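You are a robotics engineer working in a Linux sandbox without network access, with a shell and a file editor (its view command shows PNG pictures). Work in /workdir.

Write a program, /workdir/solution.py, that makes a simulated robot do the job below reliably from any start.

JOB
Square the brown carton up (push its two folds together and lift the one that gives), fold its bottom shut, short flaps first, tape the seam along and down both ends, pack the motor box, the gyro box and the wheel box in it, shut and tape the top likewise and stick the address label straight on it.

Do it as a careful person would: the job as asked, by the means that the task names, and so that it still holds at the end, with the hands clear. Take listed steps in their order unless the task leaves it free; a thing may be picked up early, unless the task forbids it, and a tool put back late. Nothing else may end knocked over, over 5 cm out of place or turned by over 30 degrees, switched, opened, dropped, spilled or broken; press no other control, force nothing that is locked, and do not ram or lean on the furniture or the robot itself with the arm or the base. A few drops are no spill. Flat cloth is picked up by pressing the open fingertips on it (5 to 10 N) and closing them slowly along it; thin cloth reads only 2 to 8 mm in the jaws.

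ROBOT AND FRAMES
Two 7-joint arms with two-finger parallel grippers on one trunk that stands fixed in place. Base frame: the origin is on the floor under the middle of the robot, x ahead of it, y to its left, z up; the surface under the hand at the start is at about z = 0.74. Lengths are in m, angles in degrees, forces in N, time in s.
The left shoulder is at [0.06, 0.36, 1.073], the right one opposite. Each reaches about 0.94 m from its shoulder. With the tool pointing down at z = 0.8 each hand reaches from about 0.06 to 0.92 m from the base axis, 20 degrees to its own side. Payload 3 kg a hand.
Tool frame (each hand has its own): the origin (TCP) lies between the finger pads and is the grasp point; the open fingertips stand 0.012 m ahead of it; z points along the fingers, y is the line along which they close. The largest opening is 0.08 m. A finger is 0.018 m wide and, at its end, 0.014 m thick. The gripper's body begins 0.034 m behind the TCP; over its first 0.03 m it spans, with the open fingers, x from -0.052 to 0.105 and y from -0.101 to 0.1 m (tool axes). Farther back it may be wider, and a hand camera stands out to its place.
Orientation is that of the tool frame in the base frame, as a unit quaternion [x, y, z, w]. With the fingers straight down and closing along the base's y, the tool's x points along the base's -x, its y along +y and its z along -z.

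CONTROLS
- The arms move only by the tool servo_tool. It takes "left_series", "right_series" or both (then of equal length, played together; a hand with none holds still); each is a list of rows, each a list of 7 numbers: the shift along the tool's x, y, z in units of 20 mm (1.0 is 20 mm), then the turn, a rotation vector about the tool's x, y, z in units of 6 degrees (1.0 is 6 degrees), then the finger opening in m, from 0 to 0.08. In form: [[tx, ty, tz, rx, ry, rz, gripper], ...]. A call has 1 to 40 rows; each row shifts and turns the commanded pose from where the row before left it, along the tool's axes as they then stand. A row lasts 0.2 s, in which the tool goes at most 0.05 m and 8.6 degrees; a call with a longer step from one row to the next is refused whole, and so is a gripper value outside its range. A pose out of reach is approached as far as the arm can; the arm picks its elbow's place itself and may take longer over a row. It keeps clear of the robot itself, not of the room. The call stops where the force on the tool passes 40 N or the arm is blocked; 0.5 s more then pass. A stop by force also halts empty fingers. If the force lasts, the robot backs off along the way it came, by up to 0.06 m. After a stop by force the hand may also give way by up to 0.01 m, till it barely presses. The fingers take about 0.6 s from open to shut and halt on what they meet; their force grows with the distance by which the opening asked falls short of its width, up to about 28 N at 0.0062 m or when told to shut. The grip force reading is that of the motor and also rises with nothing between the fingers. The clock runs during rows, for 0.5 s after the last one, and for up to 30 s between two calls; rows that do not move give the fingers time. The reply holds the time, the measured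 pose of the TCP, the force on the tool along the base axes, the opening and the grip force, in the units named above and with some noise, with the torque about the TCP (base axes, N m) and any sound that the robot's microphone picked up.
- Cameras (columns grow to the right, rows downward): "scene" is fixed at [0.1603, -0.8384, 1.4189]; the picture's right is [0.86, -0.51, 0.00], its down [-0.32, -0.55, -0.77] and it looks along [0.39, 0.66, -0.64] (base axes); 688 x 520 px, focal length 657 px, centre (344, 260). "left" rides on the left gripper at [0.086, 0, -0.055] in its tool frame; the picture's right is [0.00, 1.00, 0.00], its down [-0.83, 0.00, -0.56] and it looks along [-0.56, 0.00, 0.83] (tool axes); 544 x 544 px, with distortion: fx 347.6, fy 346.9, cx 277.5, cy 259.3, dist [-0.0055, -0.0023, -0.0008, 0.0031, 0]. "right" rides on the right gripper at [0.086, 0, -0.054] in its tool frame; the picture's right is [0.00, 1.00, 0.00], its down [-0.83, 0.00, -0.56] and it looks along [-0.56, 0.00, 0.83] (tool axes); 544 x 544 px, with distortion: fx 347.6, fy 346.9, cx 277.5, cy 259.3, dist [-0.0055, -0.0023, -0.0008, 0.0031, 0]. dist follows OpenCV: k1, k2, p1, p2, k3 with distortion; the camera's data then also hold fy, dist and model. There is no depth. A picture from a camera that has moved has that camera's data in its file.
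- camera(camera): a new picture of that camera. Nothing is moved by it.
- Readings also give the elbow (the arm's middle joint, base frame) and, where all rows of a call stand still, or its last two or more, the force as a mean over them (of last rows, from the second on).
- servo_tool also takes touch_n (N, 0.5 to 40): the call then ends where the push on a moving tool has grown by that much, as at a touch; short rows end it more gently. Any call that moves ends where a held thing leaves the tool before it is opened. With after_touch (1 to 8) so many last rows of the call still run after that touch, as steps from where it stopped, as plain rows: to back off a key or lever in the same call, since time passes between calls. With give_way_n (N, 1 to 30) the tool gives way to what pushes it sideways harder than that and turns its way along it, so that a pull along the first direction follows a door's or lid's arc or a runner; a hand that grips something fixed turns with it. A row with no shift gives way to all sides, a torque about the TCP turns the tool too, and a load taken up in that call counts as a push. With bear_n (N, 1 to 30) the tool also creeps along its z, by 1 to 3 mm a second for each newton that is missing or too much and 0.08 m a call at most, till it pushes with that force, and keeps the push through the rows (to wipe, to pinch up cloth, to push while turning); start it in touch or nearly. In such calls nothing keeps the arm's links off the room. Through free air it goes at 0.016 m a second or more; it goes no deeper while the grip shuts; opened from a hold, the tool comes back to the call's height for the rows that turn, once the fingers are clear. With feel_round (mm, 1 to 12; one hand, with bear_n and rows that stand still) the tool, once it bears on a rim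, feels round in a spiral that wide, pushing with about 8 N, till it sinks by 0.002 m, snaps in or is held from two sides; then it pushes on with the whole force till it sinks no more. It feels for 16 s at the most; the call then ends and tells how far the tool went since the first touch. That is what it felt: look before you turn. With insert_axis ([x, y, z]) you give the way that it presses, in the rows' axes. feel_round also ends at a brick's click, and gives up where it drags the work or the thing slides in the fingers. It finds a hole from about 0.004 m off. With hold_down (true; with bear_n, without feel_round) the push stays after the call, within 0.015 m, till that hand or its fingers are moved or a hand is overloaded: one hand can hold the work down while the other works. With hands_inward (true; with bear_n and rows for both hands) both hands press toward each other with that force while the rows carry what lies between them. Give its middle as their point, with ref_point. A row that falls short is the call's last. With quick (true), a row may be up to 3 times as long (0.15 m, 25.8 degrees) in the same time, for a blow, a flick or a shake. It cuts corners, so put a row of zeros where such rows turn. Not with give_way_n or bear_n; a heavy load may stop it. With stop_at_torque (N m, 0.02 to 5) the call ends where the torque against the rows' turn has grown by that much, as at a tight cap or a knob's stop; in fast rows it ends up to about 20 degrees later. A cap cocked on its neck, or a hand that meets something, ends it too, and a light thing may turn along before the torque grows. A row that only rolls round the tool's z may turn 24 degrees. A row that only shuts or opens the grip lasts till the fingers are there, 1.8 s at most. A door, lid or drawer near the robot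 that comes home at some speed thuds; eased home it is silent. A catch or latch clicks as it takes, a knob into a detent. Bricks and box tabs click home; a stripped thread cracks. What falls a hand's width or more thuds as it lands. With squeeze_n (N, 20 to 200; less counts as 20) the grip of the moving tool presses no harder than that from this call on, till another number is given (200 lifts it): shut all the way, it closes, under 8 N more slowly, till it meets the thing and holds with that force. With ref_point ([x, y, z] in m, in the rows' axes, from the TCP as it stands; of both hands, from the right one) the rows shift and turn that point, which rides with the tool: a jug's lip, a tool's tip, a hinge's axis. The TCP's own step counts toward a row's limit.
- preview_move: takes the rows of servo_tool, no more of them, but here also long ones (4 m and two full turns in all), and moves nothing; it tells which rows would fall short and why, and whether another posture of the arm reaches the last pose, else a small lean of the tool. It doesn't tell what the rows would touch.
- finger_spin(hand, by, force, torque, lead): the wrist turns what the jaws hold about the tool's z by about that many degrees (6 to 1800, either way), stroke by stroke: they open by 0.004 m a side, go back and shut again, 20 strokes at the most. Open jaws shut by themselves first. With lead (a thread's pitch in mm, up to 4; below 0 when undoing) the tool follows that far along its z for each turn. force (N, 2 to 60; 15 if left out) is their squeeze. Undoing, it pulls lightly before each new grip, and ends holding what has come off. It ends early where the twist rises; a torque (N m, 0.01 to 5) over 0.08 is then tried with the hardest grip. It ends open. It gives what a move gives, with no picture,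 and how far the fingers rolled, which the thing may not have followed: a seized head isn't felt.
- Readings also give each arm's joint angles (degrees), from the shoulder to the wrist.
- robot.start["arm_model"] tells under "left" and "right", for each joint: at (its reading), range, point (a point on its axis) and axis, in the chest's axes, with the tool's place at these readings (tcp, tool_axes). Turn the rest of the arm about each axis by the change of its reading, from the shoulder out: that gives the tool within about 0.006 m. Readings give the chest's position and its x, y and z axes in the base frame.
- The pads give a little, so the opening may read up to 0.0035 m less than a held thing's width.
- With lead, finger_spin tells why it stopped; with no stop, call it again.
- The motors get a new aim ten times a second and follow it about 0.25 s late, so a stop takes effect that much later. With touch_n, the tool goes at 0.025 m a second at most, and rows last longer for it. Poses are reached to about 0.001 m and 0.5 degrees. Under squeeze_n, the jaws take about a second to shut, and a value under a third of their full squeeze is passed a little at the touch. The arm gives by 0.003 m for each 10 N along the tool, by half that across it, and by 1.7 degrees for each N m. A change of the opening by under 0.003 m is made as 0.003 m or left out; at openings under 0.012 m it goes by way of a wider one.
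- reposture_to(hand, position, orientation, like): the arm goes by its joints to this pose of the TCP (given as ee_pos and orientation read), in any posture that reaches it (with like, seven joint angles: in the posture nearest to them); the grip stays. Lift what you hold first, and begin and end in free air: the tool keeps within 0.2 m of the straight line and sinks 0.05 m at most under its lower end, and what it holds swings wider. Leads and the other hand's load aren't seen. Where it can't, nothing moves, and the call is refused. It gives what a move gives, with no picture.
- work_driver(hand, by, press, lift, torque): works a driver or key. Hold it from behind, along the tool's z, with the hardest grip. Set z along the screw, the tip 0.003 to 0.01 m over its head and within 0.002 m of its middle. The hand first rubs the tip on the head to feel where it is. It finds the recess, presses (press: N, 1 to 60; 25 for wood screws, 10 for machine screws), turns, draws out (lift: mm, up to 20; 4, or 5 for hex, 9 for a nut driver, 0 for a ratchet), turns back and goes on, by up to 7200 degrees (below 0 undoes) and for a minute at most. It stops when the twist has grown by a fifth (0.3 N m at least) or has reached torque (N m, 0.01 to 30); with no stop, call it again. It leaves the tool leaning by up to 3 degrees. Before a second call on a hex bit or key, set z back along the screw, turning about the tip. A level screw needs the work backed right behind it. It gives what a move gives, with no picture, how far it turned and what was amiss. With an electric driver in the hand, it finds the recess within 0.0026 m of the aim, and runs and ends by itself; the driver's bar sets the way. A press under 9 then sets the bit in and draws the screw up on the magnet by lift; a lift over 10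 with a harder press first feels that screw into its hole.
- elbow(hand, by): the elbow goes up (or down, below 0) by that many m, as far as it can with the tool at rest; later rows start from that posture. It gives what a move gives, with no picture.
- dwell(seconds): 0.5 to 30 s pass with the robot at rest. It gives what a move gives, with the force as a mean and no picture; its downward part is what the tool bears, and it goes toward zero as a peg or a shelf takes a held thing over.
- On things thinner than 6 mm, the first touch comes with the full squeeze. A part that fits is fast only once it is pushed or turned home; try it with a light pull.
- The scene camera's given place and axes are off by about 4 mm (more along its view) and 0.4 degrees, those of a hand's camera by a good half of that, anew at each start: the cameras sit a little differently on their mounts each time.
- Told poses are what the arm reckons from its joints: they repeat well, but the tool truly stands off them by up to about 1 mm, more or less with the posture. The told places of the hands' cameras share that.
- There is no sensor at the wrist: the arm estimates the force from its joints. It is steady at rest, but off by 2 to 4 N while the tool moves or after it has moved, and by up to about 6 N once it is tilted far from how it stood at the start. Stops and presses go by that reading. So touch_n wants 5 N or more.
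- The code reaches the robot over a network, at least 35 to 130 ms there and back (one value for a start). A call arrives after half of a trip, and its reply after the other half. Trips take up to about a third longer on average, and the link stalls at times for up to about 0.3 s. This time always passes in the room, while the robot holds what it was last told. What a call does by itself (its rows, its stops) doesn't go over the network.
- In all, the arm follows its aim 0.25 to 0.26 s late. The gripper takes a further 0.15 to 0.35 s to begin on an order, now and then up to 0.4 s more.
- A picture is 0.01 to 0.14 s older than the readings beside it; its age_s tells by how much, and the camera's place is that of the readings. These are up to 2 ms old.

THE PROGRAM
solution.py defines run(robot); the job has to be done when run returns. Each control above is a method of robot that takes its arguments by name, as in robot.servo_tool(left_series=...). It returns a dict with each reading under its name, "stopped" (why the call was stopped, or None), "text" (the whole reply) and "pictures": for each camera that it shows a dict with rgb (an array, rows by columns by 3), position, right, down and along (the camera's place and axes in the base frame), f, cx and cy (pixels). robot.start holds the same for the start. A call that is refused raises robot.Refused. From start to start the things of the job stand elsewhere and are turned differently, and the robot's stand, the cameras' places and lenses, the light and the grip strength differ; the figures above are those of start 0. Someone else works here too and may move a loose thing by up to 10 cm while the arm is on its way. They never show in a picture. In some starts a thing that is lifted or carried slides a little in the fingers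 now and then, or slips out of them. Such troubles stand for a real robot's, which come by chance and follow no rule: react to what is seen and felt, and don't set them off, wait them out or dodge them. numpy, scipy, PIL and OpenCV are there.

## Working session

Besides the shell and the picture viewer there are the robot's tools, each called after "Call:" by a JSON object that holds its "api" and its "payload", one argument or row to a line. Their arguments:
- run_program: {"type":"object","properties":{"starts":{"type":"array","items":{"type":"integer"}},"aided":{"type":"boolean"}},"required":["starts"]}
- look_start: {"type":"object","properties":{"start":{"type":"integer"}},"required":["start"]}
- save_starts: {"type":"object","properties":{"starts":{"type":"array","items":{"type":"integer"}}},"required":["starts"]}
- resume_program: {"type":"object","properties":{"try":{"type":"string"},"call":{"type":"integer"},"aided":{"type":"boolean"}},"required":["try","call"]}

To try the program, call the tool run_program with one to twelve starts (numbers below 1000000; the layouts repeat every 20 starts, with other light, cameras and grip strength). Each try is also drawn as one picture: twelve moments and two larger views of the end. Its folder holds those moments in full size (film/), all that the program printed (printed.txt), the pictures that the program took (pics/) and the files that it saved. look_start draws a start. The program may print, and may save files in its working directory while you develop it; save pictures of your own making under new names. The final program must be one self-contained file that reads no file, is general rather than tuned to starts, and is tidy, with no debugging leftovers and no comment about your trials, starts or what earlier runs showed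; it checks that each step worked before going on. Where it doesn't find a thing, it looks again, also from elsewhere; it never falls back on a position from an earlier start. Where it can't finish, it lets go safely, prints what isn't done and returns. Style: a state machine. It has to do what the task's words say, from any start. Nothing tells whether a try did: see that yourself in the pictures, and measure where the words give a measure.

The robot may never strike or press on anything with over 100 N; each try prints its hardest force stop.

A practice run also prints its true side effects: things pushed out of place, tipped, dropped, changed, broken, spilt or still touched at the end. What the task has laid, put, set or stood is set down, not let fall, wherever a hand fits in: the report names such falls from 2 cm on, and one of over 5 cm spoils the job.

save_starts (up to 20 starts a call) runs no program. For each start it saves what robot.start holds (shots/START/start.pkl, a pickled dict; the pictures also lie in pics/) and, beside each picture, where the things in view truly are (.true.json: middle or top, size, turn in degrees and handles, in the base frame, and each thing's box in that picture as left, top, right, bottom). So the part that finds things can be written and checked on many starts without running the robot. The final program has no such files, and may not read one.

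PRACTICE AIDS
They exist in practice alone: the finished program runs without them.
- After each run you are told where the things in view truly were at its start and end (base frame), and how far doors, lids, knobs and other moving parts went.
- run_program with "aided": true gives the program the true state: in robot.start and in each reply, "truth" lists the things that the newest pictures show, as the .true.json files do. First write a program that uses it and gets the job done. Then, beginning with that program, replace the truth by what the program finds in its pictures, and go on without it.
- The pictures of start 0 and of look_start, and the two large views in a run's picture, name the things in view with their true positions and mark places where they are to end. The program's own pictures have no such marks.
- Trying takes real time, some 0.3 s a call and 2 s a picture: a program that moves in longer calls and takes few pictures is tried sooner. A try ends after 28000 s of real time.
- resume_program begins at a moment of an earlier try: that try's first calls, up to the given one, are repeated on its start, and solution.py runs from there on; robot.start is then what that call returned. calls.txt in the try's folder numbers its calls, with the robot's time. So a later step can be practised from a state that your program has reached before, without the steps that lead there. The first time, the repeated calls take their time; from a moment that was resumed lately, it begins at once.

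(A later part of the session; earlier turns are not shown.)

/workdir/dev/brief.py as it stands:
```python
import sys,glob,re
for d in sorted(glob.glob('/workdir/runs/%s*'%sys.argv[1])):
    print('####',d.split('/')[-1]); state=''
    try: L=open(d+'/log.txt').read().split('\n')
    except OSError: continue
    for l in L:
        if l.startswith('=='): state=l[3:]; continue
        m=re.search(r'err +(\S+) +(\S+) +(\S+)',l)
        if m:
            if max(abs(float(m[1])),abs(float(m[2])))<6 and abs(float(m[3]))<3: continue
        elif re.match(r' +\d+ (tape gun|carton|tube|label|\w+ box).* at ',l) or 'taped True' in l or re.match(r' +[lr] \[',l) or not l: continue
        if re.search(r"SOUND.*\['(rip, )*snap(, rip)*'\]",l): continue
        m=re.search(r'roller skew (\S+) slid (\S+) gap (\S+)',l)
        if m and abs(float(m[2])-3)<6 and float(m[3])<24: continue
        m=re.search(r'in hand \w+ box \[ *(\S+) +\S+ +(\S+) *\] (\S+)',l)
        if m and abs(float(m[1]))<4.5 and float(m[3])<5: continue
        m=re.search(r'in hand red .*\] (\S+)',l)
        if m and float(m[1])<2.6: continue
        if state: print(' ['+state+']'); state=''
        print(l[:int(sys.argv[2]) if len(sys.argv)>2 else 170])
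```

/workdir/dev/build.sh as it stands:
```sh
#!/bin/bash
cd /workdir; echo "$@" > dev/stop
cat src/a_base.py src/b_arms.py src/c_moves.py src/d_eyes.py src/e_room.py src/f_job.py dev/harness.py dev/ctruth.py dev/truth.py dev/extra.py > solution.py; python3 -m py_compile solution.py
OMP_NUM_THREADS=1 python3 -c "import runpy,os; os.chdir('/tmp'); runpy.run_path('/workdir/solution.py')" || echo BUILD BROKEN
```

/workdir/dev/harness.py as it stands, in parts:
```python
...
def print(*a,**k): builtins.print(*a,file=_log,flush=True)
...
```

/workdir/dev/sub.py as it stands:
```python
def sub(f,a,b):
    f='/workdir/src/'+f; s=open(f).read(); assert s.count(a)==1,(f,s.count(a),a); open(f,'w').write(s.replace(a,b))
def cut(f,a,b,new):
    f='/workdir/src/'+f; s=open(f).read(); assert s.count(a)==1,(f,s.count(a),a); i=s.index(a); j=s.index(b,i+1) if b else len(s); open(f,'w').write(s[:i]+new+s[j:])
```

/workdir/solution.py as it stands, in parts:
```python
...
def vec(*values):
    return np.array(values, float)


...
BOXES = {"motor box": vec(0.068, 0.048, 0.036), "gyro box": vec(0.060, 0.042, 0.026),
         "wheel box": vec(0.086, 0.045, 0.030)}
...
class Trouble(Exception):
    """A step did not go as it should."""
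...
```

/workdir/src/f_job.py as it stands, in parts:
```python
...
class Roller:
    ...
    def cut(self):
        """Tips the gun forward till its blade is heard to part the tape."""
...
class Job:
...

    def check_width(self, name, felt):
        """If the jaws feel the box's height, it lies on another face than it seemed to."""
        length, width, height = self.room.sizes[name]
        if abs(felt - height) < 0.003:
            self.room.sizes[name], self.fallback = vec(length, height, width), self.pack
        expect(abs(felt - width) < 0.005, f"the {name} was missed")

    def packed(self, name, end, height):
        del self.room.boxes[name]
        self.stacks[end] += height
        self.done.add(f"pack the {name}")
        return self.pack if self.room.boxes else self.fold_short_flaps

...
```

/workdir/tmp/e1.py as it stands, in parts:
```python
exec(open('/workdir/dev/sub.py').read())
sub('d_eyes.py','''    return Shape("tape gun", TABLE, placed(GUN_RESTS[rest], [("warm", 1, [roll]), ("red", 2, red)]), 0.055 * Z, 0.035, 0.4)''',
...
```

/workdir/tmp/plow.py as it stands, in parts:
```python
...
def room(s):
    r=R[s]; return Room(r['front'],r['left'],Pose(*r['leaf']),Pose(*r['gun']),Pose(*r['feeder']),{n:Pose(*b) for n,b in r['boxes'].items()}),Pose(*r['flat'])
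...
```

```bash
cd /workdir && python3 - <<'E'
import glob,re,collections
C=collections.Counter()
for f in sorted(glob.glob('runs/13[58]*/log.txt')+glob.glob('runs/115*/log.txt')):
    st=''
    for l in open(f):
        if l.startswith('=='): st=l.split()[1]
        if 'STOP' in l and 'passed its limit' in l and 'changed by' not in l:
            print(f.split('/')[1],st,re.sub(r'stopped in|the force on the tool passed its limit|\(the read.*','',l.strip())[:70])
E
grep -n "hold_shut call\|take_gun call\|STOP\|tape call\|taped\|roller\|Trouble\|^[a-z_]*:" runs/138_start229/log.txt | sed -n 1,40p | cut -c1-110 | tail -26; grep -A4 "STOP 481\|STOP 697" runs/138_start229/log.txt | grep "t=" | cut -c1-250
```

```text
115_start103 pack STOP 330  row 6 (left hand):  at 40 N 
115_start108 make_room STOP 41  row 3 (left hand):  at 40 N 
115_start110 square_up STOP 127  row 10 (left hand):  at 40 N 
115_start110 square_up STOP 128  row 3 (left hand):  at 40 N 
115_start110 square_up STOP 129  row 4 (left hand):  at 40 N 
115_start110 square_up STOP 130  row 3 (left hand):  at 40 N 
115_start110 square_up STOP 201  row 5 (right hand):  at 43 N 
115_start111 square_up STOP 72  row 4 (right hand):  at 40 N 
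135_start112 make_room STOP 19  row 15 (left hand):  at 40 N 
135_start112 make_room STOP 31  row 6 (left hand):  at 40 N 
135_start117 square_up STOP 83  row 6 (left hand):  at 40 N 
135_start120 find_gun STOP 266  row 25 (right hand):  at 40 N 
135_start121 square_up STOP 50  row 6 (left hand):  at 40 N 
135_start121 put_gun_back STOP 482  row 21 (right hand):  at 40 N 
135_start121 put_gun_back STOP 490  row 23 (right hand):  at 40 N 
135_start121 put_gun_back STOP 496  row 21 (right hand):  at 40 N 
138_start229 pack STOP 262  row 6 (left hand):  at 40 N 
138_start229 take_gun STOP 426  row 14 (left hand):  at 42 N 
138_start229 take_gun STOP 481  row 3 (left hand):  at 41 N 
138_start229 take_label STOP 697  row 1 (left hand):  at 40 N 
138_start230 make_room STOP 60  row 4 (left hand):  at 40 N 
138_start230 pack STOP 332  row 2 (left hand):  at 40 N 
138_start230 pack STOP 333  row 3 (left hand):  at 40 N 
138_start230 pack STOP 334  row 5 (left hand):  at 40 N 
138_start232 square_up STOP 54  row 3 (left hand):  at 40 N 
138_start233 find_gun STOP 463  row 15 (right hand):  at 40 N 
51:== check_tape call 210 t=444
53:   220 taped True
61:   STOP 262 stopped in row 6 (left hand): the force on the tool passed its limit at 40 N (the readings are 
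62:pack: a move was stopped in row 6 (left hand): the force on the tool passed its limit at 40 N
96:== hold_shut call 404 t=832
99:== take_gun call 417 t=861
102:   STOP 426 stopped in row 14 (left hand): the force on the tool passed its limit at 42 N (the readings ar
103:take_gun: a move was stopped in row 14 (left hand): the force on the tool passed its limit at 42 N
109:== check_tape call 439 t=895
111:   449 taped False
112:   454 taped False
113:   459 taped False
114:check_tape: the tape does not hold the seam from end to end
118:== hold_shut call 463 t=917
121:== take_gun call 477 t=946
123:   STOP 481 stopped in row 3 (left hand): the force on the tool passed its limit at 41 N (the readings are
124:take_gun: a move was stopped in row 3 (left hand): the force on the tool passed its limit at 41 N
128:== take_gun call 485 t=955
131:== tape call 495 t=971
137:   roller skew 0 slid 3.3 gap 25.9
139:   STOP 523 stopped in row 18 (right hand): the held thing left the tool; the commanded pose is now the me
141:put_gun_back: a thing has slipped out of the fingers
147:put_gun_back: the tape gun was not found
220:== check_tape call 672 t=1306
222:   682 taped True
225:   STOP 697 stopped in row 1 (left hand): the force on the tool passed its limit at 40 N (the readings are
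  484 t=954  l[0.424 -0.089 0.851] F[0 -2 6] g60.2 j4=126| r[0.553 -0.332 1.075] F[-3 0 -1] g49.8 j4=119|  btf=87.6 fbf=90.1 ftf=87.5 lbf=89.8 ltf=89.5 lw=88.5 rtf=89.5 | C [0.45, -0.002, 0.786] yaw 24.0 tilt 90
== stick_label call 701 t=1349
== release_label call 704 t=1359
== press_label call 712 t=1380
== check_label call 722 t=1413
```

```bash
cd /workdir && sed -n '96,108p;118,130p' runs/138_start229/log.txt | cut -c1-200; sed -n '418,428p;478,484p' runs/138_start229/calls.txt | tr '\n' ';'; grep -n "^def across_seam" -A5 src/c_moves.py; grep -n "^def gun_raised" -A8 src/c_moves.py; grep -n "^def from_the_right" -A3 src/c_moves.py
```

```text
== hold_shut call 404 t=832
   409 carton at 0.480 -0.062 25 flaps 76 76 52 50 (88 88 51 50) err   0.5   2.0   0.6 sh 88.5 q0.90
   416 carton at 0.478 -0.061 24 flaps 90 90 90 90 (90 90 90 90) err  -0.9   4.3  -0.1 sh 88.5 q0.92
== take_gun call 417 t=861
   420 tape gun at 0.496 -0.349 -5 err   0.5   1.2  -0.4 q0.93
   423 tape gun at 0.496 -0.349 -5 err   0.7   0.3  -0.5 q0.85
   STOP 426 stopped in row 14 (left hand): the force on the tool passed its limit at 42 N (the readings are from after the stop); the commanded pose is now the measured one
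take_gun: a move was stopped in row 14 (left hand): the force on the tool passed its limit at 42 N
  433 t=886  l[0.426 -0.089 0.850] F[2 -1 5] g60.0 j4=126| r[0.513 -0.350 0.839] F[0 0 -3] g49.9 j4=146|  btf=87.6 fbf=90.1 ftf=87.5 lbf=89.7 ltf=89.5 lw=88.5 rtf=89.5 | C [0.451, -0.002, 0.786] yaw 2
      l [ 28  25  19 126 -90  17 103] elbow [0.23 0.24 1.33]
      r [-36  14  34 146 -19  24  20] elbow [ 0.2  -0.41  1.36]
== put_gun_back call 434 t=888
   438 tape gun at 0.498 -0.348 -5 err   0.3   0.3  -0.2 q0.93
== hold_shut call 463 t=917
   468 carton at 0.481 -0.062 25 flaps 90 90 52 50 (88 88 52 52) err   0.7   2.5   0.7 sh 88.5 q0.92
   476 carton at 0.479 -0.061 23 flaps 90 90 90 90 (90 90 90 90) err  -0.7   4.0  -0.6 sh 88.5 q0.92
== take_gun call 477 t=946
   480 tape gun at 0.498 -0.348 -5 err   0.4   0.7  -0.2 q0.93
   STOP 481 stopped in row 3 (left hand): the force on the tool passed its limit at 41 N (the readings are from after the stop); the commanded pose is now the measured one
take_gun: a move was stopped in row 3 (left hand): the force on the tool passed its limit at 41 N
  484 t=954  l[0.424 -0.089 0.851] F[0 -2 6] g60.2 j4=126| r[0.553 -0.332 1.075] F[-3 0 -1] g49.8 j4=119|  btf=87.6 fbf=90.1 ftf=87.5 lbf=89.8 ltf=89.5 lw=88.5 rtf=89.5 | C [0.45, -0.002, 0.786] yaw 2
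      l [ 27  25  20 126 -89  17 103] elbow [0.23 0.24 1.33]
      r [-28  -3  31 119   2  75   2] elbow [ 0.13 -0.35  1.39]
== take_gun call 485 t=955
   488 tape gun at 0.498 -0.348 -5 err   0.8   0.3  -0.4 q0.93
   491 tape gun at 0.498 -0.348 -5 err   0.9   0.3  -0.2 q0.85
418 865.6 s servo_tool;419 866.7 s dwell;420 866.8 s camera;421 869.6 s servo_tool;422 870.7 s dwell;423 870.8 s camera;424 873.1 s servo_tool;425 875.0 s servo_tool;426 878.2 s servo_tool;427 881.6 s servo_tool;428 882.5 s servo_tool;478 950.8 s servo_tool;479 951.9 s dwell;480 952.0 s camera;481 953.5 s servo_tool;482 953.6 s camera;483 953.8 s camera;484 953.9 s camera;149:def across_seam(rise):
150-    """The left fingertips on both long flaps, near the robot's end, the wrist away from the right arm."""
151-    push = vec(cos(50), -sin(50), 0)
152-    return put(NEAR_EDGE, vec(-0.06, 0, LID + rise), leaning(push, 30, -push))
153-
154-
165:def gun_raised(gun, grip):
166-    """The hand's way while it raises the lying gun about its nose; held level, the gun would tip in the fingers."""
167-    way = [gun @ put(NOSE, NOSE, turned(vec(cos(30), sin(30), 0), angle)) @ grip for angle in range(0, 56, 5)]
168-    return way[:4] + [within_reach(RIGHT, pose) for pose in way[4:] + [way[-1].shifted(vec(-0.06, 0, 0.08))]]
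169-
170-
171-def at_handle_end(rest):
172-    """The hand on the lying gun, such that the gun's plate faces the camera once it hangs there."""
173-    camera = -X if rest == "upright" else X
254:def from_the_right(pose):
255-    """A viewpoint for the right hand while the left one is at the carton."""
256-    return viewpoint(pose.p, pose.yaw - 80, 50, 0.33)
257-
```

```bash
cd /workdir && dev/build.sh fold_short_flaps && cat >> solution.py <<'E'
_bs=box_shape
def box_shape(*a): return _bs(*a)._replace(odds=1)
E
echo ok
```

```text
ok
```

Call:
{"api": "resume_program", "payload": {
  "try": "138_start228",
  "call": 273,
  "aided": true
}}

```text
start 228: the program ran to its end; ended at 889 s after 211 calls; force stops 0; side effects: none; picture: runs/139_start228/film.png
truly, at the start (base frame, m): motor box middle [0.57, -0.021, 0.758], turned -176.0 degrees; brown carton inside top [0.529, -0.168, 0.811], turned -94.0 degrees; gyro box middle [0.449, 0.086, 0.753], turned -58.0 degrees; wheel box middle [0.548, 0.073, 0.755], turned 148.0 degrees; address label middle [0.68, 0.056, 0.815], turned -82.0 degrees; brown carton back wall middle [0.557, -0.305, 0.75], turned to 178.0 degrees (shut 90.0, open 0.0); brown carton right wall middle [0.555, -0.333, 0.744], turned to 2.0 degrees (shut 90.0, open 0.0); brown carton back top flap middle [0.636, -0.312, 0.75], turned to 0.0 degrees (shut 90.0, open 0.0); brown carton right top flap middle [0.63, -0.339, 0.744], turned to -0.0 degrees (shut 90.0, open 0.0); label feeder middle [0.717, 0.061, 0.777], turned -82.0 degrees; brown carton back bottom flap middle [0.478, -0.299, 0.75], turned to 0.0 degrees (shut 90.0, open 0.0); brown carton right bottom flap middle [0.48, -0.327, 0.744], turned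 to -0.0 degrees (shut 90.0, open 0.0); red tape gun middle [0.586, -0.509, 0.769], turned 13.0 degrees; brown carton front top flap middle [0.647, -0.177, 0.742], turned to 0.0 degrees (shut 90.0, open 0.0); brown carton left wall middle [0.57, -0.143, 0.748], turned to 2.0 degrees (shut 90.0, open 0.0); brown carton left top flap middle [0.645, -0.149, 0.748], turned to 0.0 degrees (shut 90.0, open 0.0)
truly, at the end (base frame, m): brown carton middle [0.528, -0.161, 0.786], turned 9.0 degrees; motor box middle [0.495, -0.046, 0.758], turned 120.0 degrees; brown carton inside top [0.539, -0.23, 0.748], turned 9.0 degrees; gyro box middle [0.449, 0.086, 0.753], turned -58.0 degrees; wheel box middle [0.548, 0.073, 0.755], turned 148.0 degrees; address label middle [0.68, 0.056, 0.815], turned -82.0 degrees; brown carton back top flap middle [0.56, -0.323, 0.854], turned to -48.3 degrees (shut 90.0, open 0.0); brown carton left top flap middle [0.446, -0.245, 0.862], turned to -0.0 degrees (shut 90.0, open 0.0); red tape gun middle [0.592, -0.508, 0.769], turned 13.0 degrees; new propeller middle [0.549, -0.66, 0.765], turned 0.0 degrees; brown carton back wall middle [0.556, -0.297, 0.786], turned to 92.2 degrees (shut 90.0, open 0.0); thick washer middle [0.454, -0.752, 0.751], turned 90.0 degrees; brown carton left wall middle [0.446, -0.245, 0.786], turned to 87.8 degrees (shut 90.0, open 0.0); brown carton right top flap middle [0.637, -0.213, 0.862], turned to -0.0 degrees (shut 90.0, open 0.0); knurled nut middle [0.454, -0.804, 0.753], turned 90.0 degrees; brown carton left bottom flap middle [0.48, -0.238, 0.746], turned to 91.1 degrees (shut 90.0, open 0.0)
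truly, parts that move: brown carton back wall turns from 90 (shut) to 0 (open) degrees: 178 at the start, 45.7 to 178 on the way, 92.2 at the end; brown carton right wall turns from 90 (shut) to 0 (open) degrees: 2 at the start, 2 to 134.3 on the way, 87.8 at the end; brown carton back top flap turns from 90 (shut) to 0 (open) degrees: 0 at the start, -84.8 to 2.5 on the way, -48.3 at the end; brown carton right top flap turns from 90 (shut) to 0 (open) degrees: -0 at the start, -0 to -0 on the way, -0 at the end; brown carton back bottom flap turns from 90 (shut) to 0 (open) degrees: 0 at the start, -1.6 to 90.5 on the way, 90 at the end; brown carton right bottom flap turns from 90 (shut) to 0 (open) degrees: -0 at the start, -0 to 153.4 on the way, 90.4 at the end; brown carton front top flap turns from 90 (shut) to 0 (open) degrees: 0 at the start, -84.6 to 1.4 on the way, -48.1 at the end; brown carton left wall turns from 90 (shut) to 0 (open) degrees: 2 at the start, 2 to 134.3 on the way, 87.8 at the end
```

```bash
cd /workdir && grep -v "^ *[lr] \[" runs/139_start228/log.txt | cut -c1-150 | head -24; grep -n "GRASP_SLACK =" src/*.py; sed -n '/    def grasps/,/    def places/p' src/e_room.py | head -34
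```

```text
resumed /workdir/runs/138_start228/ck_273_find_box.pkl
   278 carton at 0.542 -0.230 10 flaps -2 -2 -49 -47 (-0 -0 -48 -48) err  -0.1  -0.8   0.9 sh 87.8 q0.97
   283 fit_shape: the motor box was not found q0.97
   294 carton at 0.542 -0.231 9 flaps 0 2 -49 -47 (-0 -0 -48 -48) err  -0.8  -2.4   0.4 sh 87.8 q0.88
   294 motor box at 0.494 -0.045 119 votes 3632 q0.44
   294 motor box at 0.493 -0.049 119 votes 4219 q0.45
   294 motor box at 0.494 -0.049 121 votes 4457 q0.41
   304 motor box at 0.489 -0.043 121 votes 5874 q0.78
   304 motor box at 0.495 -0.048 121 votes 6858 q0.81
   304 motor box at 0.496 -0.047 120 votes 6582 q0.70
   FOUND 1 [ 0.4948 -0.0476  0.764 ] 121 true [0.495, -0.046, 0.758] 120.0 0
== pack call 305 t=630
   310 carton at 0.542 -0.230 10 flaps -2 -2 -49 -47 (-0 -0 -48 -48) err  -0.2  -0.8   0.9 sh 87.8 q0.97
   314 motor box at 0.495 -0.047 120 err  -1.2   0.6   0.0 q0.89
   317 motor box at 0.493 -0.042 128 err   4.3  -0.1   7.8 q0.78
pack: the motor box was missed
  325 t=659  l[0.488 -0.035 0.850] F[0 1 -4] g56.6 j4=120| r[0.440 -0.520 1.080] F[-2 0 -1] g79.9 j4=142|  bbf=90 fbf=90.4 ftf=-48.1 lbf=91.1 lw=87.8 
== find_box call 326 t=660
   331 carton at 0.542 -0.230 10 flaps -2 -2 -49 -47 (-0 -0 -48 -48) err   0.2  -1.1   0.9 sh 87.8 q0.96
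   335 fit_shape: the motor box was not found q0.96
   347 carton at 0.543 -0.231 9 flaps 0 -2 -49 -47 (-0 -0 -48 -48) err   0.5  -2.3   0.4 sh 87.8 q0.91
   347 motor box at 0.493 -0.047 122 votes 4344 q0.45
   347 motor box at 0.494 -0.051 121 votes 5016 q0.49
   347 motor box at 0.494 -0.050 119 votes 5552 q0.49
src/c_moves.py:9:GRASP_SLACK = 0.02  # by which the jaws are wider than a box
    def grasps(self, name, box, carton, shifts=ORIGIN[None]):
        """Both ways round to take that box, each with the hand's clearance for each of the shifts."""
        size, found = self.sizes[name], []
        for frame in (box, box @ twist(Z, 180)):
            hand = place(*frame.p[:2], TABLE + size[2] / 2, frame.yaw) @ box_grip(size)
            clear = self.clearance(underside(hand(hand_points(size[1] + GRASP_SLACK))), shifts,
                                   self.box_blocks(name) + [open_carton(carton)])
            found.append((hand, clear - strain(LEFT, hand.shifted(shifts.mean(0)))))
        return found

    def grasp(self, name, carton):
        hand, clear = max(self.grasps(name, self.boxes[name], carton), key=lambda grasp: grasp[1][0])
        return hand, clear[0]

    def box_in_the_way(self, flat):
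        """Of the boxes that would hinder the work or cannot be taken, the first that has a good way out, and that slide."""
        square = self.place_to_square(flat, True)
        later = [self.place_to_tip([flat, *square.way][-1] @ TUBE_ON_FLAT, True), self.place_to_stand(True),
                 self.bench("bottom", True), self.bench("top", True)]
        needed, carton = np.vstack([plan.points for plan in later]), later[-1].way[0]
        sheet = level(flat)(footprint(FLAT_LENGTH, FLAT_WIDTH))
        hindering = [name for name, block in zip(self.boxes, self.box_blocks())
                     if min(block.clearance(needed)[0], self.grasp(name, carton)[1] + 0.002) < SCANT
                     or block.clearance(square.points)[0] < min(SCANT, block.clearance(sheet)[0] - 0.002)]
        keep_clear, obstacle = underside(needed, square.points), Block(flat, (FLAT_LENGTH, FLAT_WIDTH), 0.011)
        slides = [(name, slide) for name in hindering if (slide := self.shift_of(name, carton, keep_clear, obstacle))]
        return max(slides, key=lambda entry: min(entry[1].merit, ENOUGH), default=None)

    def box_hemmed_in(self, name, carton):
        """How to shift that box, if it cannot be taken where it lies."""
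        if self.grasp(name, carton)[1] < SCANT / 2:
            return self.shift_of(name, carton, level(carton)(footprint(0.1, 0.072)), open_carton(carton))
        return None
```

```bash
cd /workdir && python3 - <<'E'
exec(open('/workdir/dev/sub.py').read())
cut('f_job.py','''    def check_width(self, name, felt):''','''    def packed(self''','''    def check_width(self, name, felt):
        """A miss may show that the box rests on another face: the jaws shut above it, or feel what seemed its height."""
        length, width, height = self.room.sizes[name]
        if abs(felt - width) > 0.005:
            if height > width:
                self.room.sizes[name], self.fallback = BOXES[name], self.pack
            elif abs(felt - height) < 0.003:
                self.room.sizes[name], self.fallback = vec(length, height, width), self.pack
            raise Trouble(f"the {name} was missed")

''')
E
dev/build.sh fold_short_flaps && cat >> solution.py <<'E'
_bs=box_shape
def box_shape(*a): return _bs(*a)._replace(odds=1)
E
echo ok
```

```text
ok
```

Call:
{"api": "resume_program", "payload": {
  "try": "138_start228",
  "call": 273,
  "aided": true
}}

```text
start 228: the program ran to its end; ended at 863 s after 179 calls; force stops 0; side effects: none; picture: runs/140_start228/film.png
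truly, at the start (base frame, m): motor box middle [0.57, -0.021, 0.758], turned -176.0 degrees; brown carton inside top [0.529, -0.168, 0.811], turned -94.0 degrees; gyro box middle [0.449, 0.086, 0.753], turned -58.0 degrees; wheel box middle [0.548, 0.073, 0.755], turned 148.0 degrees; address label middle [0.68, 0.056, 0.815], turned -82.0 degrees; brown carton back wall middle [0.557, -0.305, 0.75], turned to 178.0 degrees (shut 90.0, open 0.0); brown carton right wall middle [0.555, -0.333, 0.744], turned to 2.0 degrees (shut 90.0, open 0.0); brown carton back top flap middle [0.636, -0.312, 0.75], turned to 0.0 degrees (shut 90.0, open 0.0); brown carton right top flap middle [0.63, -0.339, 0.744], turned to -0.0 degrees (shut 90.0, open 0.0); label feeder middle [0.717, 0.061, 0.777], turned -82.0 degrees; brown carton back bottom flap middle [0.478, -0.299, 0.75], turned to 0.0 degrees (shut 90.0, open 0.0); brown carton right bottom flap middle [0.48, -0.327, 0.744], turned to -0.0 degrees (shut 90.0, open 0.0); red tape gun middle [0.586, -0.509, 0.769], turned 13.0 degrees; brown carton front top flap middle [0.647, -0.177, 0.742], turned to 0.0 degrees (shut 90.0, open 0.0); brown carton left wall middle [0.57, -0.143, 0.748], turned to 2.0 degrees (shut 90.0, open 0.0); brown carton left top flap middle [0.645, -0.149, 0.748], turned to 0.0 degrees (shut 90.0, open 0.0)
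truly, at the end (base frame, m): brown carton middle [0.527, -0.16, 0.786], turned 9.0 degrees; motor box middle [0.502, -0.239, 0.765], turned 10.0 degrees; brown carton inside top [0.538, -0.229, 0.748], turned 9.0 degrees; gyro box middle [0.502, -0.237, 0.796], turned -170.0 degrees; wheel box middle [0.583, -0.225, 0.762], turned -170.0 degrees; address label middle [0.68, 0.056, 0.815], turned -82.0 degrees; brown carton right top flap middle [0.636, -0.212, 0.862], turned to -0.0 degrees (shut 90.0, open 0.0); brown carton back top flap middle [0.559, -0.322, 0.854], turned to -48.3 degrees (shut 90.0, open 0.0); brown carton front top flap middle [0.523, -0.135, 0.854], turned to -48.1 degrees (shut 90.0, open 0.0); brown carton left top flap middle [0.445, -0.244, 0.862], turned to -0.0 degrees (shut 90.0, open 0.0); brown carton right wall middle [0.636, -0.213, 0.786], turned to 87.8 degrees (shut 90.0, open 0.0); brown carton back wall middle [0.554, -0.296, 0.786], turned to 92.2 degrees (shut 90.0, open 0.0); brown carton right bottom flap middle [0.602, -0.219, 0.746], turned to 90.0 degrees (shut 90.0, open 0.0); brown carton left wall middle [0.445, -0.244, 0.786], turned to 87.8 degrees (shut 90.0, open 0.0); brown carton back bottom flap middle [0.549, -0.262, 0.742], turned to 90.0 degrees (shut 90.0, open 0.0); brown carton front bottom flap middle [0.532, -0.194, 0.742], turned to 90.3 degrees (shut 90.0, open 0.0)
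truly, parts that move: brown carton back wall turns from 90 (shut) to 0 (open) degrees: 178 at the start, 92.2 to 178 on the way, 92.2 at the end; brown carton right wall turns from 90 (shut) to 0 (open) degrees: 2 at the start, 2 to 87.8 on the way, 87.8 at the end; brown carton back top flap turns from 90 (shut) to 0 (open) degrees: 0 at the start, -65.6 to 0 on the way, -48.3 at the end; brown carton right top flap turns from 90 (shut) to 0 (open) degrees: -0 at the start, -0 to -0 on the way, -0 at the end; brown carton back bottom flap turns from 90 (shut) to 0 (open) degrees: 0 at the start, 0 to 90 on the way, 90 at the end; brown carton right bottom flap turns from 90 (shut) to 0 (open) degrees: -0 at the start, -0 to 90.4 on the way, 90 at the end; brown carton front top flap turns from 90 (shut) to 0 (open) degrees: 0 at the start, -64.1 to 0 on the way, -48.1 at the end; brown carton left wall turns from 90 (shut) to 0 (open) degrees: 2 at the start, 2 to 87.8 on the way, 87.8 at the end
```

```bash
cd /workdir && python3 dev/brief.py 140 150 | grep -v "^ *[0-9]* t=" | tail -14
```

```text
#### 140_start228
resumed /workdir/runs/138_start228/ck_273_find_box.pkl
   283 fit_shape: the motor box was not found q0.97
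   FOUND 1 [ 0.4957 -0.0478  0.764 ] 120 true [0.495, -0.046, 0.758] 120.0 0
 [pack call 305 t=630]
   317 motor box at 0.493 -0.043 114 err   3.7   0.1  -6.1 q0.78
pack: the motor box was missed
 [pack call 350 t=704]
pack: the gyro box was missed
 [find_box call 372 t=734]
   381 fit_shape: the gyro box was not found q0.00
   FOUND 2 [0.3994 0.0275 0.753 ] 122 true [0.399, 0.028, 0.753] -58.0 0
 [fold_short_flaps call 452 t=863]
end 452 862.6 not done: ['fold the top shut', 'tape the top', 'stick the label on']
```

```bash
cd /workdir && dev/build.sh && echo built
```

```text
built
```

Call:
{"api": "run_program", "payload": {
  "starts": [234,235,236,237,238,239,240,241,242,243,248,250],
  "aided": true
}}

```text
start 234: the program ran to its end; ended at 1029 s after 499 calls; force stops 3, the hardest at 40 N; side effects: none; picture: runs/141_start234/film.png
truly, at the start (base frame, m): brown carton middle [0.451, -0.052, 0.742], turned -111.0 degrees; motor box middle [0.435, 0.248, 0.758], turned -165.0 degrees; brown carton inside top [0.415, -0.038, 0.811], turned -111.0 degrees; gyro box middle [0.339, 0.238, 0.753], turned 61.0 degrees; wheel box middle [0.358, 0.141, 0.755], turned 167.0 degrees; address label middle [0.562, 0.187, 0.815], turned -53.0 degrees; brown carton back top flap middle [0.475, -0.206, 0.75], turned to 0.0 degrees (shut 90.0, open 0.0); brown carton front top flap middle [0.525, -0.081, 0.742], turned to 0.0 degrees (shut 90.0, open 0.0); brown carton left top flap middle [0.531, -0.054, 0.748], turned to 0.0 degrees (shut 90.0, open 0.0); brown carton right top flap middle [0.462, -0.231, 0.744], turned to -0.0 degrees (shut 90.0, open 0.0); carton leaflet middle [0.79, -0.147, 0.873], turned -86.0 degrees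; brown carton back wall middle [0.402, -0.178, 0.75], turned to 178.0 degrees (shut 90.0, open 0.0); label feeder middle [0.592, 0.21, 0.777], turned -53.0 degrees; brown carton left wall middle [0.461, -0.026, 0.748], turned to 2.0 degrees (shut 90.0, open 0.0); brown carton right wall middle [0.392, -0.203, 0.744], turned to 2.0 degrees (shut 90.0, open 0.0); red tape gun middle [0.471, -0.362, 0.769], turned -7.0 degrees
truly, at the end (base frame, m): brown carton middle [0.443, -0.023, 0.786], turned 23.0 degrees; address label middle [0.46, -0.057, 0.833], turned -68.0 degrees; new propeller middle [0.449, -0.51, 0.765], turned 0.0 degrees; label feeder middle [0.592, 0.21, 0.777], turned -52.0 degrees; thick washer middle [0.354, -0.602, 0.751], turned 90.0 degrees; red tape gun middle [0.466, -0.358, 0.769], turned -7.0 degrees; knurled nut middle [0.354, -0.654, 0.753], turned 90.0 degrees; spinner cone middle [0.354, -0.714, 0.771], turned 90.0 degrees; brown carton front top flap middle [0.456, -0.055, 0.831], turned to 90.2 degrees (shut 90.0, open 0.0); brown carton right top flap middle [0.529, -0.063, 0.827], turned to 89.9 degrees (shut 90.0, open 0.0); brown carton right wall middle [0.56, -0.049, 0.786], turned to 88.7 degrees (shut 90.0, open 0.0); broken propeller middle [0.671, -0.673, 0.745], turned -82.0 degrees; brown carton left top flap middle [0.413, -0.11, 0.827], turned to 89.9 degrees (shut 90.0, open 0.0); brown carton back top flap middle [0.486, -0.118, 0.831], turned to 89.9 degrees (shut 90.0, open 0.0)
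truly, parts that move: brown carton back top flap turns from 90 (shut) to 0 (open) degrees: 0 at the start, -85.2 to 90.4 on the way, 89.9 at the end; brown carton front top flap turns from 90 (shut) to 0 (open) degrees: 0 at the start, -83.7 to 90.4 on the way, 90.2 at the end; brown carton left top flap turns from 90 (shut) to 0 (open) degrees: 0 at the start, 0 to 103.8 on the way, 89.9 at the end; brown carton right top flap turns from 90 (shut) to 0 (open) degrees: -0 at the start, -0 to 102.2 on the way, 89.9 at the end; brown carton back wall turns from 90 (shut) to 0 (open) degrees: 178 at the start, 45.2 to 178 on the way, 91.3 at the end; brown carton left wall turns from 90 (shut) to 0 (open) degrees: 2 at the start, 2 to 134.8 on the way, 88.7 at the end; brown carton right wall turns from 90 (shut) to 0 (open) degrees: 2 at the start, 2 to 134.8 on the way, 88.7 at the end; brown carton left bottom flap turns from 90 (shut) to 0 (open) degrees: 0 at the start, 0 to 155.4 on the way, 89.7 at the end

start 235: the program ran to its end; ended at 1038 s after 498 calls; force stops 0; side effects: none; picture: runs/141_start235/film.png
truly, at the start (base frame, m): motor box middle [0.341, 0.057, 0.758], turned 18.0 degrees; brown carton inside top [0.289, -0.104, 0.811], turned -88.0 degrees; gyro box middle [0.36, 0.184, 0.753], turned 96.0 degrees; wheel box middle [0.457, 0.165, 0.755], turned -121.0 degrees; address label middle [0.566, 0.121, 0.815], turned -72.0 degrees; label feeder middle [0.602, 0.133, 0.777], turned -72.0 degrees; carton leaflet middle [0.786, -0.199, 0.873], turned -81.0 degrees; brown carton back top flap middle [0.412, -0.234, 0.75], turned to 0.0 degrees (shut 90.0, open 0.0); red tape gun middle [0.454, -0.432, 0.769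], turned -7.0 degrees; brown carton right top flap middle [0.409, -0.262, 0.744], turned to -0.0 degrees (shut 90.0, open 0.0); brown carton back wall middle [0.333, -0.237, 0.75], turned to 178.0 degrees (shut 90.0, open 0.0); brown carton front top flap middle [0.407, -0.1, 0.742], turned to 0.0 degrees (shut 90.0, open 0.0); brown carton right wall middle [0.334, -0.265, 0.744], turned to 2.0 degrees (shut 90.0, open 0.0); brown carton left top flap middle [0.402, -0.072, 0.748], turned to 0.0 degrees (shut 90.0, open 0.0); yellow video lead middle [0.63, 0.525, 0.743]; yellow video plug middle [0.747, 0.502, 0.746], turned -90.0 degrees
truly, at the end (base frame, m): brown carton middle [0.45, -0.083, 0.786], turned 16.0 degrees; address label middle [0.457, -0.122, 0.833], turned -72.0 degrees; new propeller middle [0.449, -0.56, 0.765], turned 0.0 degrees; red tape gun middle [0.444, -0.428, 0.769], turned -6.0 degrees; label feeder middle [0.602, 0.132, 0.777], turned -72.0 degrees; thick washer middle [0.354, -0.652, 0.751], turned 90.0 degrees; knurled nut middle [0.354, -0.704, 0.753], turned 90.0 degrees; spinner cone middle [0.354, -0.764, 0.771], turned 90.0 degrees; brown carton back top flap middle [0.483, -0.182, 0.831], turned to 89.9 degrees (shut 90.0, open 0.0); brown carton back wall middle [0.492, -0.215, 0.786], turned to 91.3 degrees (shut 90.0, open 0.0); brown carton front top flap middle [0.46, -0.116, 0.831], turned to 90.3 degrees (shut 90.0, open 0.0); brown carton left top flap middle [0.411, -0.166, 0.827], turned to 89.9 degrees (shut 90.0, open 0.0)
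truly, parts that move: brown carton back top flap turns from 90 (shut) to 0 (open) degrees: 0 at the start, -84.6 to 90.4 on the way, 89.9 at the end; brown carton right top flap turns from 90 (shut) to 0 (open) degrees: -0 at the start, -0 to 101.7 on the way, 89.9 at the end; brown carton back wall turns from 90 (shut) to 0 (open) degrees: 178 at the start, 45.7 to 178 on the way, 91.3 at the end; brown carton front top flap turns from 90 (shut) to 0 (open) degrees: 0 at the start, -83.9 to 90.4 on the way, 90.3 at the end; brown carton right wall turns from 90 (shut) to 0 (open) degrees: 2 at the start, 2 to 134.3 on the way, 88.7 at the end; brown carton left top flap turns from 90 (shut) to 0 (open) degrees: 0 at the start, 0 to 103.8 on the way, 89.9 at the end; brown carton left wall turns from 90 (shut) to 0 (open) degrees: 2 at the start, 2 to 134.3 on the way, 88.7 at the end; brown carton left bottom flap turns from 90 (shut) to 0 (open) degrees: 0 at the start, 0 to 154.5 on the way, 89.7 at the end

start 236: the program ran to its end; ended at 1089 s after 512 calls; force stops 1, the hardest at 40 N; side effects: none; picture: runs/141_start236/film.png
truly, at the start (base frame, m): brown carton middle [0.467, -0.186, 0.742], turned -1.0 degrees; motor box middle [0.39, 0.089, 0.758], turned 152.0 degrees; brown carton inside top [0.466, -0.225, 0.811], turned -1.0 degrees; gyro box middle [0.466, 0.177, 0.753], turned -90.0 degrees; wheel box middle [0.505, 0.01, 0.755], turned 76.0 degrees; address label middle [0.616, 0.101, 0.815], turned -107.0 degrees; red tape gun middle [0.534, -0.424, 0.769], turned -6.0 degrees; brown carton back bottom flap middle [0.6, -0.268, 0.75], turned to 0.0 degrees (shut 90.0, open 0.0); new propeller middle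 [0.499, -0.56, 0.765], turned 0.0 degrees; brown carton left top flap middle [0.441, -0.11, 0.748], turned to 0.0 degrees (shut 90.0, open 0.0); brown carton front bottom flap middle [0.465, -0.265, 0.742], turned to 0.0 degrees (shut 90.0, open 0.0); brown carton left bottom flap middle [0.437, -0.26, 0.748], turned to 0.0 degrees (shut 90.0, open 0.0); brown carton front top flap middle [0.469, -0.107, 0.742], turned to 0.0 degrees (shut 90.0, open 0.0); label feeder middle [0.652, 0.09, 0.777], turned -107.0 degrees; brown carton back wall middle [0.602, -0.189, 0.75], turned to 178.0 degrees (shut 90.0, open 0.0); brown carton left wall middle [0.439, -0.185, 0.748], turned to 2.0 degrees (shut 90.0, open 0.0)
truly, at the end (base frame, m): brown carton middle [0.483, -0.082, 0.786], turned 19.0 degrees; address label middle [0.498, -0.115, 0.833], turned -70.0 degrees; new propeller middle [0.499, -0.56, 0.765], turned 0.0 degrees; red tape gun middle [0.529, -0.421, 0.769], turned -5.0 degrees; thick washer middle [0.404, -0.652, 0.751], turned 90.0 degrees; knurled nut middle [0.404, -0.704, 0.753], turned 90.0 degrees; spinner cone middle [0.404, -0.764, 0.771], turned 90.0 degrees; label feeder middle [0.652, 0.09, 0.777], turned -107.0 degrees; brown carton back top flap middle [0.52, -0.179, 0.831], turned to 89.9 degrees (shut 90.0, open 0.0); brown carton left top flap middle [0.448, -0.166, 0.827], turned to 89.9 degrees (shut 90.0, open 0.0); brown carton back wall middle [0.531, -0.212, 0.786], turned to 91.4 degrees (shut 90.0, open 0.0); brown carton front top flap middle [0.494, -0.114, 0.831], turned to 90.2 degrees (shut 90.0, open 0.0)
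truly, parts that move: brown carton back bottom flap turns from 90 (shut) to 0 (open) degrees: 0 at the start, -1.6 to 90.5 on the way, 90 at the end; brown carton left top flap turns from 90 (shut) to 0 (open) degrees: 0 at the start, 0 to 100.5 on the way, 89.9 at the end; brown carton front bottom flap turns from 90 (shut) to 0 (open) degrees: 0 at the start, 0 to 90.7 on the way, 90 at the end; brown carton left bottom flap turns from 90 (shut) to 0 (open) degrees: 0 at the start, 0 to 155.6 on the way, 89.7 at the end; brown carton front top flap turns from 90 (shut) to 0 (open) degrees: 0 at the start, -84.6 to 90.4 on the way, 90.2 at the end; brown carton back wall turns from 90 (shut) to 0 (open) degrees: 178 at the start, 45.8 to 178 on the way, 91.4 at the end; brown carton left wall turns from 90 (shut) to 0 (open) degrees: 2 at the start, 2 to 134.2 on the way, 88.6 at the end; brown carton back top flap turns from 90 (shut) to 0 (open) degrees: 0 at the start, -84.1 to 90.4 on the way, 89.9 at the end

start 237: the program ran to its end; ended at 1057 s after 501 calls; force stops 1, the hardest at 46 N; side effects: none; picture: runs/141_start237/film.png
truly, at the start (base frame, m): brown carton middle [0.572, -0.144, 0.742], turned -89.0 degrees; motor box middle [0.391, -0.056, 0.758], turned -91.0 degrees; brown carton inside top [0.534, -0.144, 0.811], turned -89.0 degrees; gyro box middle [0.469, 0.01, 0.753], turned 58.0 degrees; wheel box middle [0.56, 0.103, 0.755], turned 12.0 degrees; address label middle [0.691, 0.046, 0.815], turned -107.0 degrees; brown carton back wall middle [0.574, -0.279, 0.75], turned to 178.0 degrees (shut 90.0, open 0.0); brown carton back top flap middle [0.654, -0.277, 0.75], turned to 0.0 degrees (shut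 90.0, open 0.0); red tape gun middle [0.546, -0.435, 0.769], turned -11.0 degrees; brown carton back bottom flap middle [0.495, -0.28, 0.75], turned to 0.0 degrees (shut 90.0, open 0.0); brown carton front top flap middle [0.651, -0.142, 0.742], turned to 0.0 degrees (shut 90.0, open 0.0); brown carton left wall middle [0.572, -0.116, 0.748], turned to 2.0 degrees (shut 90.0, open 0.0); brown carton left top flap middle [0.647, -0.115, 0.748], turned to 0.0 degrees (shut 90.0, open 0.0); brown carton front bottom flap middle [0.493, -0.145, 0.742], turned to 0.0 degrees (shut 90.0, open 0.0); brown carton left bottom flap middle [0.497, -0.117, 0.748], turned to 0.0 degrees (shut 90.0, open 0.0); label feeder middle [0.728, 0.035, 0.777], turned -107.0 degrees
truly, at the end (base frame, m): brown carton middle [0.502, -0.093, 0.786], turned 17.0 degrees; address label middle [0.51, -0.129, 0.833], turned -72.0 degrees; red tape gun middle [0.536, -0.431, 0.769], turned -11.0 degrees; new propeller middle [0.549, -0.66, 0.765], turned 0.0 degrees; thick washer middle [0.454, -0.752, 0.751], turned 90.0 degrees; brown carton back top flap middle [0.535, -0.191, 0.831], turned to 89.9 degrees (shut 90.0, open 0.0); brown carton left top flap middle [0.464, -0.176, 0.827], turned to 89.9 degrees (shut 90.0, open 0.0); brown carton back wall middle [0.545, -0.224, 0.786], turned to 91.5 degrees (shut 90.0, open 0.0); knurled nut middle [0.454, -0.804, 0.753], turned 90.0 degrees; brown carton left wall middle [0.431, -0.187, 0.786], turned to 88.5 degrees (shut 90.0, open 0.0); brown carton front top flap middle [0.512, -0.125, 0.831], turned to 90.2 degrees (shut 90.0, open 0.0)
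truly, parts that move: brown carton back wall turns from 90 (shut) to 0 (open) degrees: 178 at the start, 45.4 to 178 on the way, 91.5 at the end; brown carton back top flap turns from 90 (shut) to 0 (open) degrees: 0 at the start, -83.6 to 90.4 on the way, 89.9 at the end; brown carton back bottom flap turns from 90 (shut) to 0 (open) degrees: 0 at the start, -1.6 to 90.4 on the way, 90 at the end; brown carton front top flap turns from 90 (shut) to 0 (open) degrees: 0 at the start, -84.4 to 90.4 on the way, 90.2 at the end; brown carton left wall turns from 90 (shut) to 0 (open) degrees: 2 at the start, 2 to 134.6 on the way, 88.5 at the end; brown carton left top flap turns from 90 (shut) to 0 (open) degrees: 0 at the start, 0 to 100.7 on the way, 89.9 at the end; brown carton front bottom flap turns from 90 (shut) to 0 (open) degrees: 0 at the start, -1.5 to 90.5 on the way, 90 at the end; brown carton left bottom flap turns from 90 (shut) to 0 (open) degrees: 0 at the start, 0 to 157.1 on the way, 89.8 at the end

start 238: the program ran to its end; ended at 983 s after 460 calls; force stops 0; side effects: none; picture: runs/141_start238/film.png
truly, at the start (base frame, m): brown carton middle [0.499, -0.193, 0.742], turned -116.0 degrees; motor box middle [0.344, 0.009, 0.758], turned -91.0 degrees; brown carton inside top [0.464, -0.176, 0.811], turned -116.0 degrees; gyro box middle [0.353, -0.082, 0.753], turned 95.0 degrees; wheel box middle [0.433, 0.055, 0.755], turned -95.0 degrees; address label middle [0.635, 0.001, 0.815], turned -68.0 degrees; brown carton back top flap middle [0.511, -0.349, 0.75], turned to 0.0 degrees (shut 90.0, open 0.0); brown carton right top flap middle [0.496, -0.372, 0.744], turned to -0.0 degrees (shut 90.0, open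 0.0); brown carton back wall middle [0.44, -0.314, 0.75], turned to 178.0 degrees (shut 90.0, open 0.0); brown carton right wall middle [0.428, -0.339, 0.744], turned to 2.0 degrees (shut 90.0, open 0.0); brown carton front top flap middle [0.57, -0.227, 0.742], turned to 0.0 degrees (shut 90.0, open 0.0); red tape gun middle [0.561, -0.511, 0.769], turned -2.0 degrees; brown carton back bottom flap middle [0.369, -0.28, 0.75], turned to 0.0 degrees (shut 90.0, open 0.0); brown carton left top flap middle [0.578, -0.201, 0.748], turned to 0.0 degrees (shut 90.0, open 0.0); brown carton right bottom flap middle [0.36, -0.307, 0.744], turned to -0.0 degrees (shut 90.0, open 0.0); brown carton left wall middle [0.511, -0.168, 0.748], turned to 2.0 degrees (shut 90.0, open 0.0)
truly, at the end (base frame, m): brown carton middle [0.486, -0.155, 0.786], turned 14.0 degrees; address label middle [0.503, -0.188, 0.833], turned -76.0 degrees; red tape gun middle [0.555, -0.509, 0.769], turned -8.0 degrees; new propeller middle [0.499, -0.66, 0.765], turned 0.0 degrees; brown carton back top flap middle [0.515, -0.255, 0.831], turned to 89.9 degrees (shut 90.0, open 0.0); brown carton left top flap middle [0.444, -0.237, 0.827], turned to 89.9 degrees (shut 90.0, open 0.0); brown carton back wall middle [0.523, -0.289, 0.786], turned to 91.5 degrees (shut 90.0, open 0.0); thick washer middle [0.404, -0.752, 0.751], turned 90.0 degrees; brown carton left wall middle [0.411, -0.246, 0.786], turned to 88.5 degrees (shut 90.0, open 0.0); brown carton front top flap middle [0.494, -0.188, 0.831], turned to 90.2 degrees (shut 90.0, open 0.0); brown carton right top flap middle [0.565, -0.207, 0.827], turned to 89.9 degrees (shut 90.0, open 0.0); knurled nut middle [0.404, -0.804, 0.753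], turned 90.0 degrees; label feeder middle [0.67, 0.015, 0.777], turned -68.0 degrees
truly, parts that move: brown carton back top flap turns from 90 (shut) to 0 (open) degrees: 0 at the start, -85 to 90.4 on the way, 89.9 at the end; brown carton right top flap turns from 90 (shut) to 0 (open) degrees: -0 at the start, -0 to 104.9 on the way, 89.9 at the end; brown carton back wall turns from 90 (shut) to 0 (open) degrees: 178 at the start, 46.7 to 178 on the way, 91.5 at the end; brown carton right wall turns from 90 (shut) to 0 (open) degrees: 2 at the start, 2 to 133.3 on the way, 88.5 at the end; brown carton front top flap turns from 90 (shut) to 0 (open) degrees: 0 at the start, -83.7 to 90.4 on the way, 90.2 at the end; brown carton back bottom flap turns from 90 (shut) to 0 (open) degrees: 0 at the start, -1.5 to 90.4 on the way, 90 at the end; brown carton left top flap turns from 90 (shut) to 0 (open) degrees: 0 at the start, -1.3 to 99.6 on the way, 89.9 at the end; brown carton right bottom flap turns from 90 (shut) to 0 (open) degrees: -0 at the start, -0 to 154.5 on the way, 89.7 at the end

start 239: the program ran to its end; ended at 1041 s after 488 calls; force stops 0; side effects: none; picture: runs/141_start239/film.png
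truly, at the start (base frame, m): brown carton middle [0.493, -0.159, 0.742], turned -22.0 degrees; motor box middle [0.37, 0.043, 0.758], turned 42.0 degrees; brown carton inside top [0.478, -0.194, 0.811], turned -22.0 degrees; gyro box middle [0.385, 0.213, 0.753], turned 41.0 degrees; wheel box middle [0.511, 0.178, 0.755], turned -134.0 degrees; address label middle [0.553, 0.053, 0.815], turned -109.0 degrees; label feeder middle [0.589, 0.04, 0.777], turned -109.0 degrees; brown carton left bottom flap middle [0.439, -0.218, 0.748], turned to 0.0 degrees (shut 90.0, open 0.0); brown carton front bottom flap middle [0.463, -0.232, 0.742], turned to 0.0 degrees (shut 90.0, open 0.0); brown carton left wall middle [0.467, -0.148, 0.748], turned to 2.0 degrees (shut 90.0, open 0.0); brown carton back bottom flap middle [0.588, -0.283, 0.75], turned to 0.0 degrees (shut 90.0, open 0.0); red tape gun middle [0.548, -0.418, 0.769], turned 18.0 degrees; brown carton back wall middle [0.618, -0.21, 0.75], turned to 178.0 degrees (shut 90.0, open 0.0); brown carton left top flap middle [0.496, -0.079, 0.748], turned to 0.0 degrees (shut 90.0, open 0.0); brown carton front top flap middle [0.523, -0.085, 0.742], turned to 0.0 degrees (shut 90.0, open 0.0); brown carton back top flap middle [0.648, -0.137, 0.75], turned to 0.0 degrees (shut 90.0, open 0.0)
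truly, at the end (base frame, m): brown carton middle [0.432, -0.062, 0.786], turned 28.0 degrees; address label middle [0.448, -0.094, 0.833], turned -61.0 degrees; new propeller middle [0.499, -0.56, 0.765], turned 0.0 degrees; thick washer middle [0.404, -0.652, 0.751], turned 90.0 degrees; red tape gun middle [0.556, -0.413, 0.769], turned 18.0 degrees; knurled nut middle [0.404, -0.704, 0.753], turned 90.0 degrees; label feeder middle [0.589, 0.04, 0.777], turned -109.0 degrees; spinner cone middle [0.404, -0.764, 0.771], turned 90.0 degrees; brown carton front top flap middle [0.448, -0.092, 0.831], turned to 90.2 degrees (shut 90.0, open 0.0); brown carton right top flap middle [0.522, -0.094, 0.827], turned to 89.8 degrees (shut 90.0, open 0.0); brown carton back top flap middle [0.484, -0.153, 0.831], turned to 89.8 degrees (shut 90.0, open 0.0); brown carton right wall middle [0.552, -0.078, 0.786], turned to 88.7 degrees (shut 90.0, open 0.0); brown carton left top flap middle [0.41, -0.151, 0.827], turned to 89.8 degrees (shut 90.0, open 0.0)
truly, parts that move: brown carton left bottom flap turns from 90 (shut) to 0 (open) degrees: 0 at the start, 0 to 155.7 on the way, 89.7 at the end; brown carton front bottom flap turns from 90 (shut) to 0 (open) degrees: 0 at the start, 0 to 90.8 on the way, 90 at the end; brown carton left wall turns from 90 (shut) to 0 (open) degrees: 2 at the start, 2 to 134 on the way, 88.7 at the end; brown carton back bottom flap turns from 90 (shut) to 0 (open) degrees: 0 at the start, -1.6 to 90.6 on the way, 90 at the end; brown carton back wall turns from 90 (shut) to 0 (open) degrees: 178 at the start, 46 to 178 on the way, 91.3 at the end; brown carton left top flap turns from 90 (shut) to 0 (open) degrees: 0 at the start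, 0 to 103.9 on the way, 89.8 at the end; brown carton front top flap turns from 90 (shut) to 0 (open) degrees: 0 at the start, -84.5 to 90.4 on the way, 90.2 at the end; brown carton back top flap turns from 90 (shut) to 0 (open) degrees: 0 at the start, -82.3 to 90.4 on the way, 89.8 at the end

start 240: the program ran to its end; ended at 1078 s after 498 calls; force stops 0; side effects: none; picture: runs/141_start240/film.png
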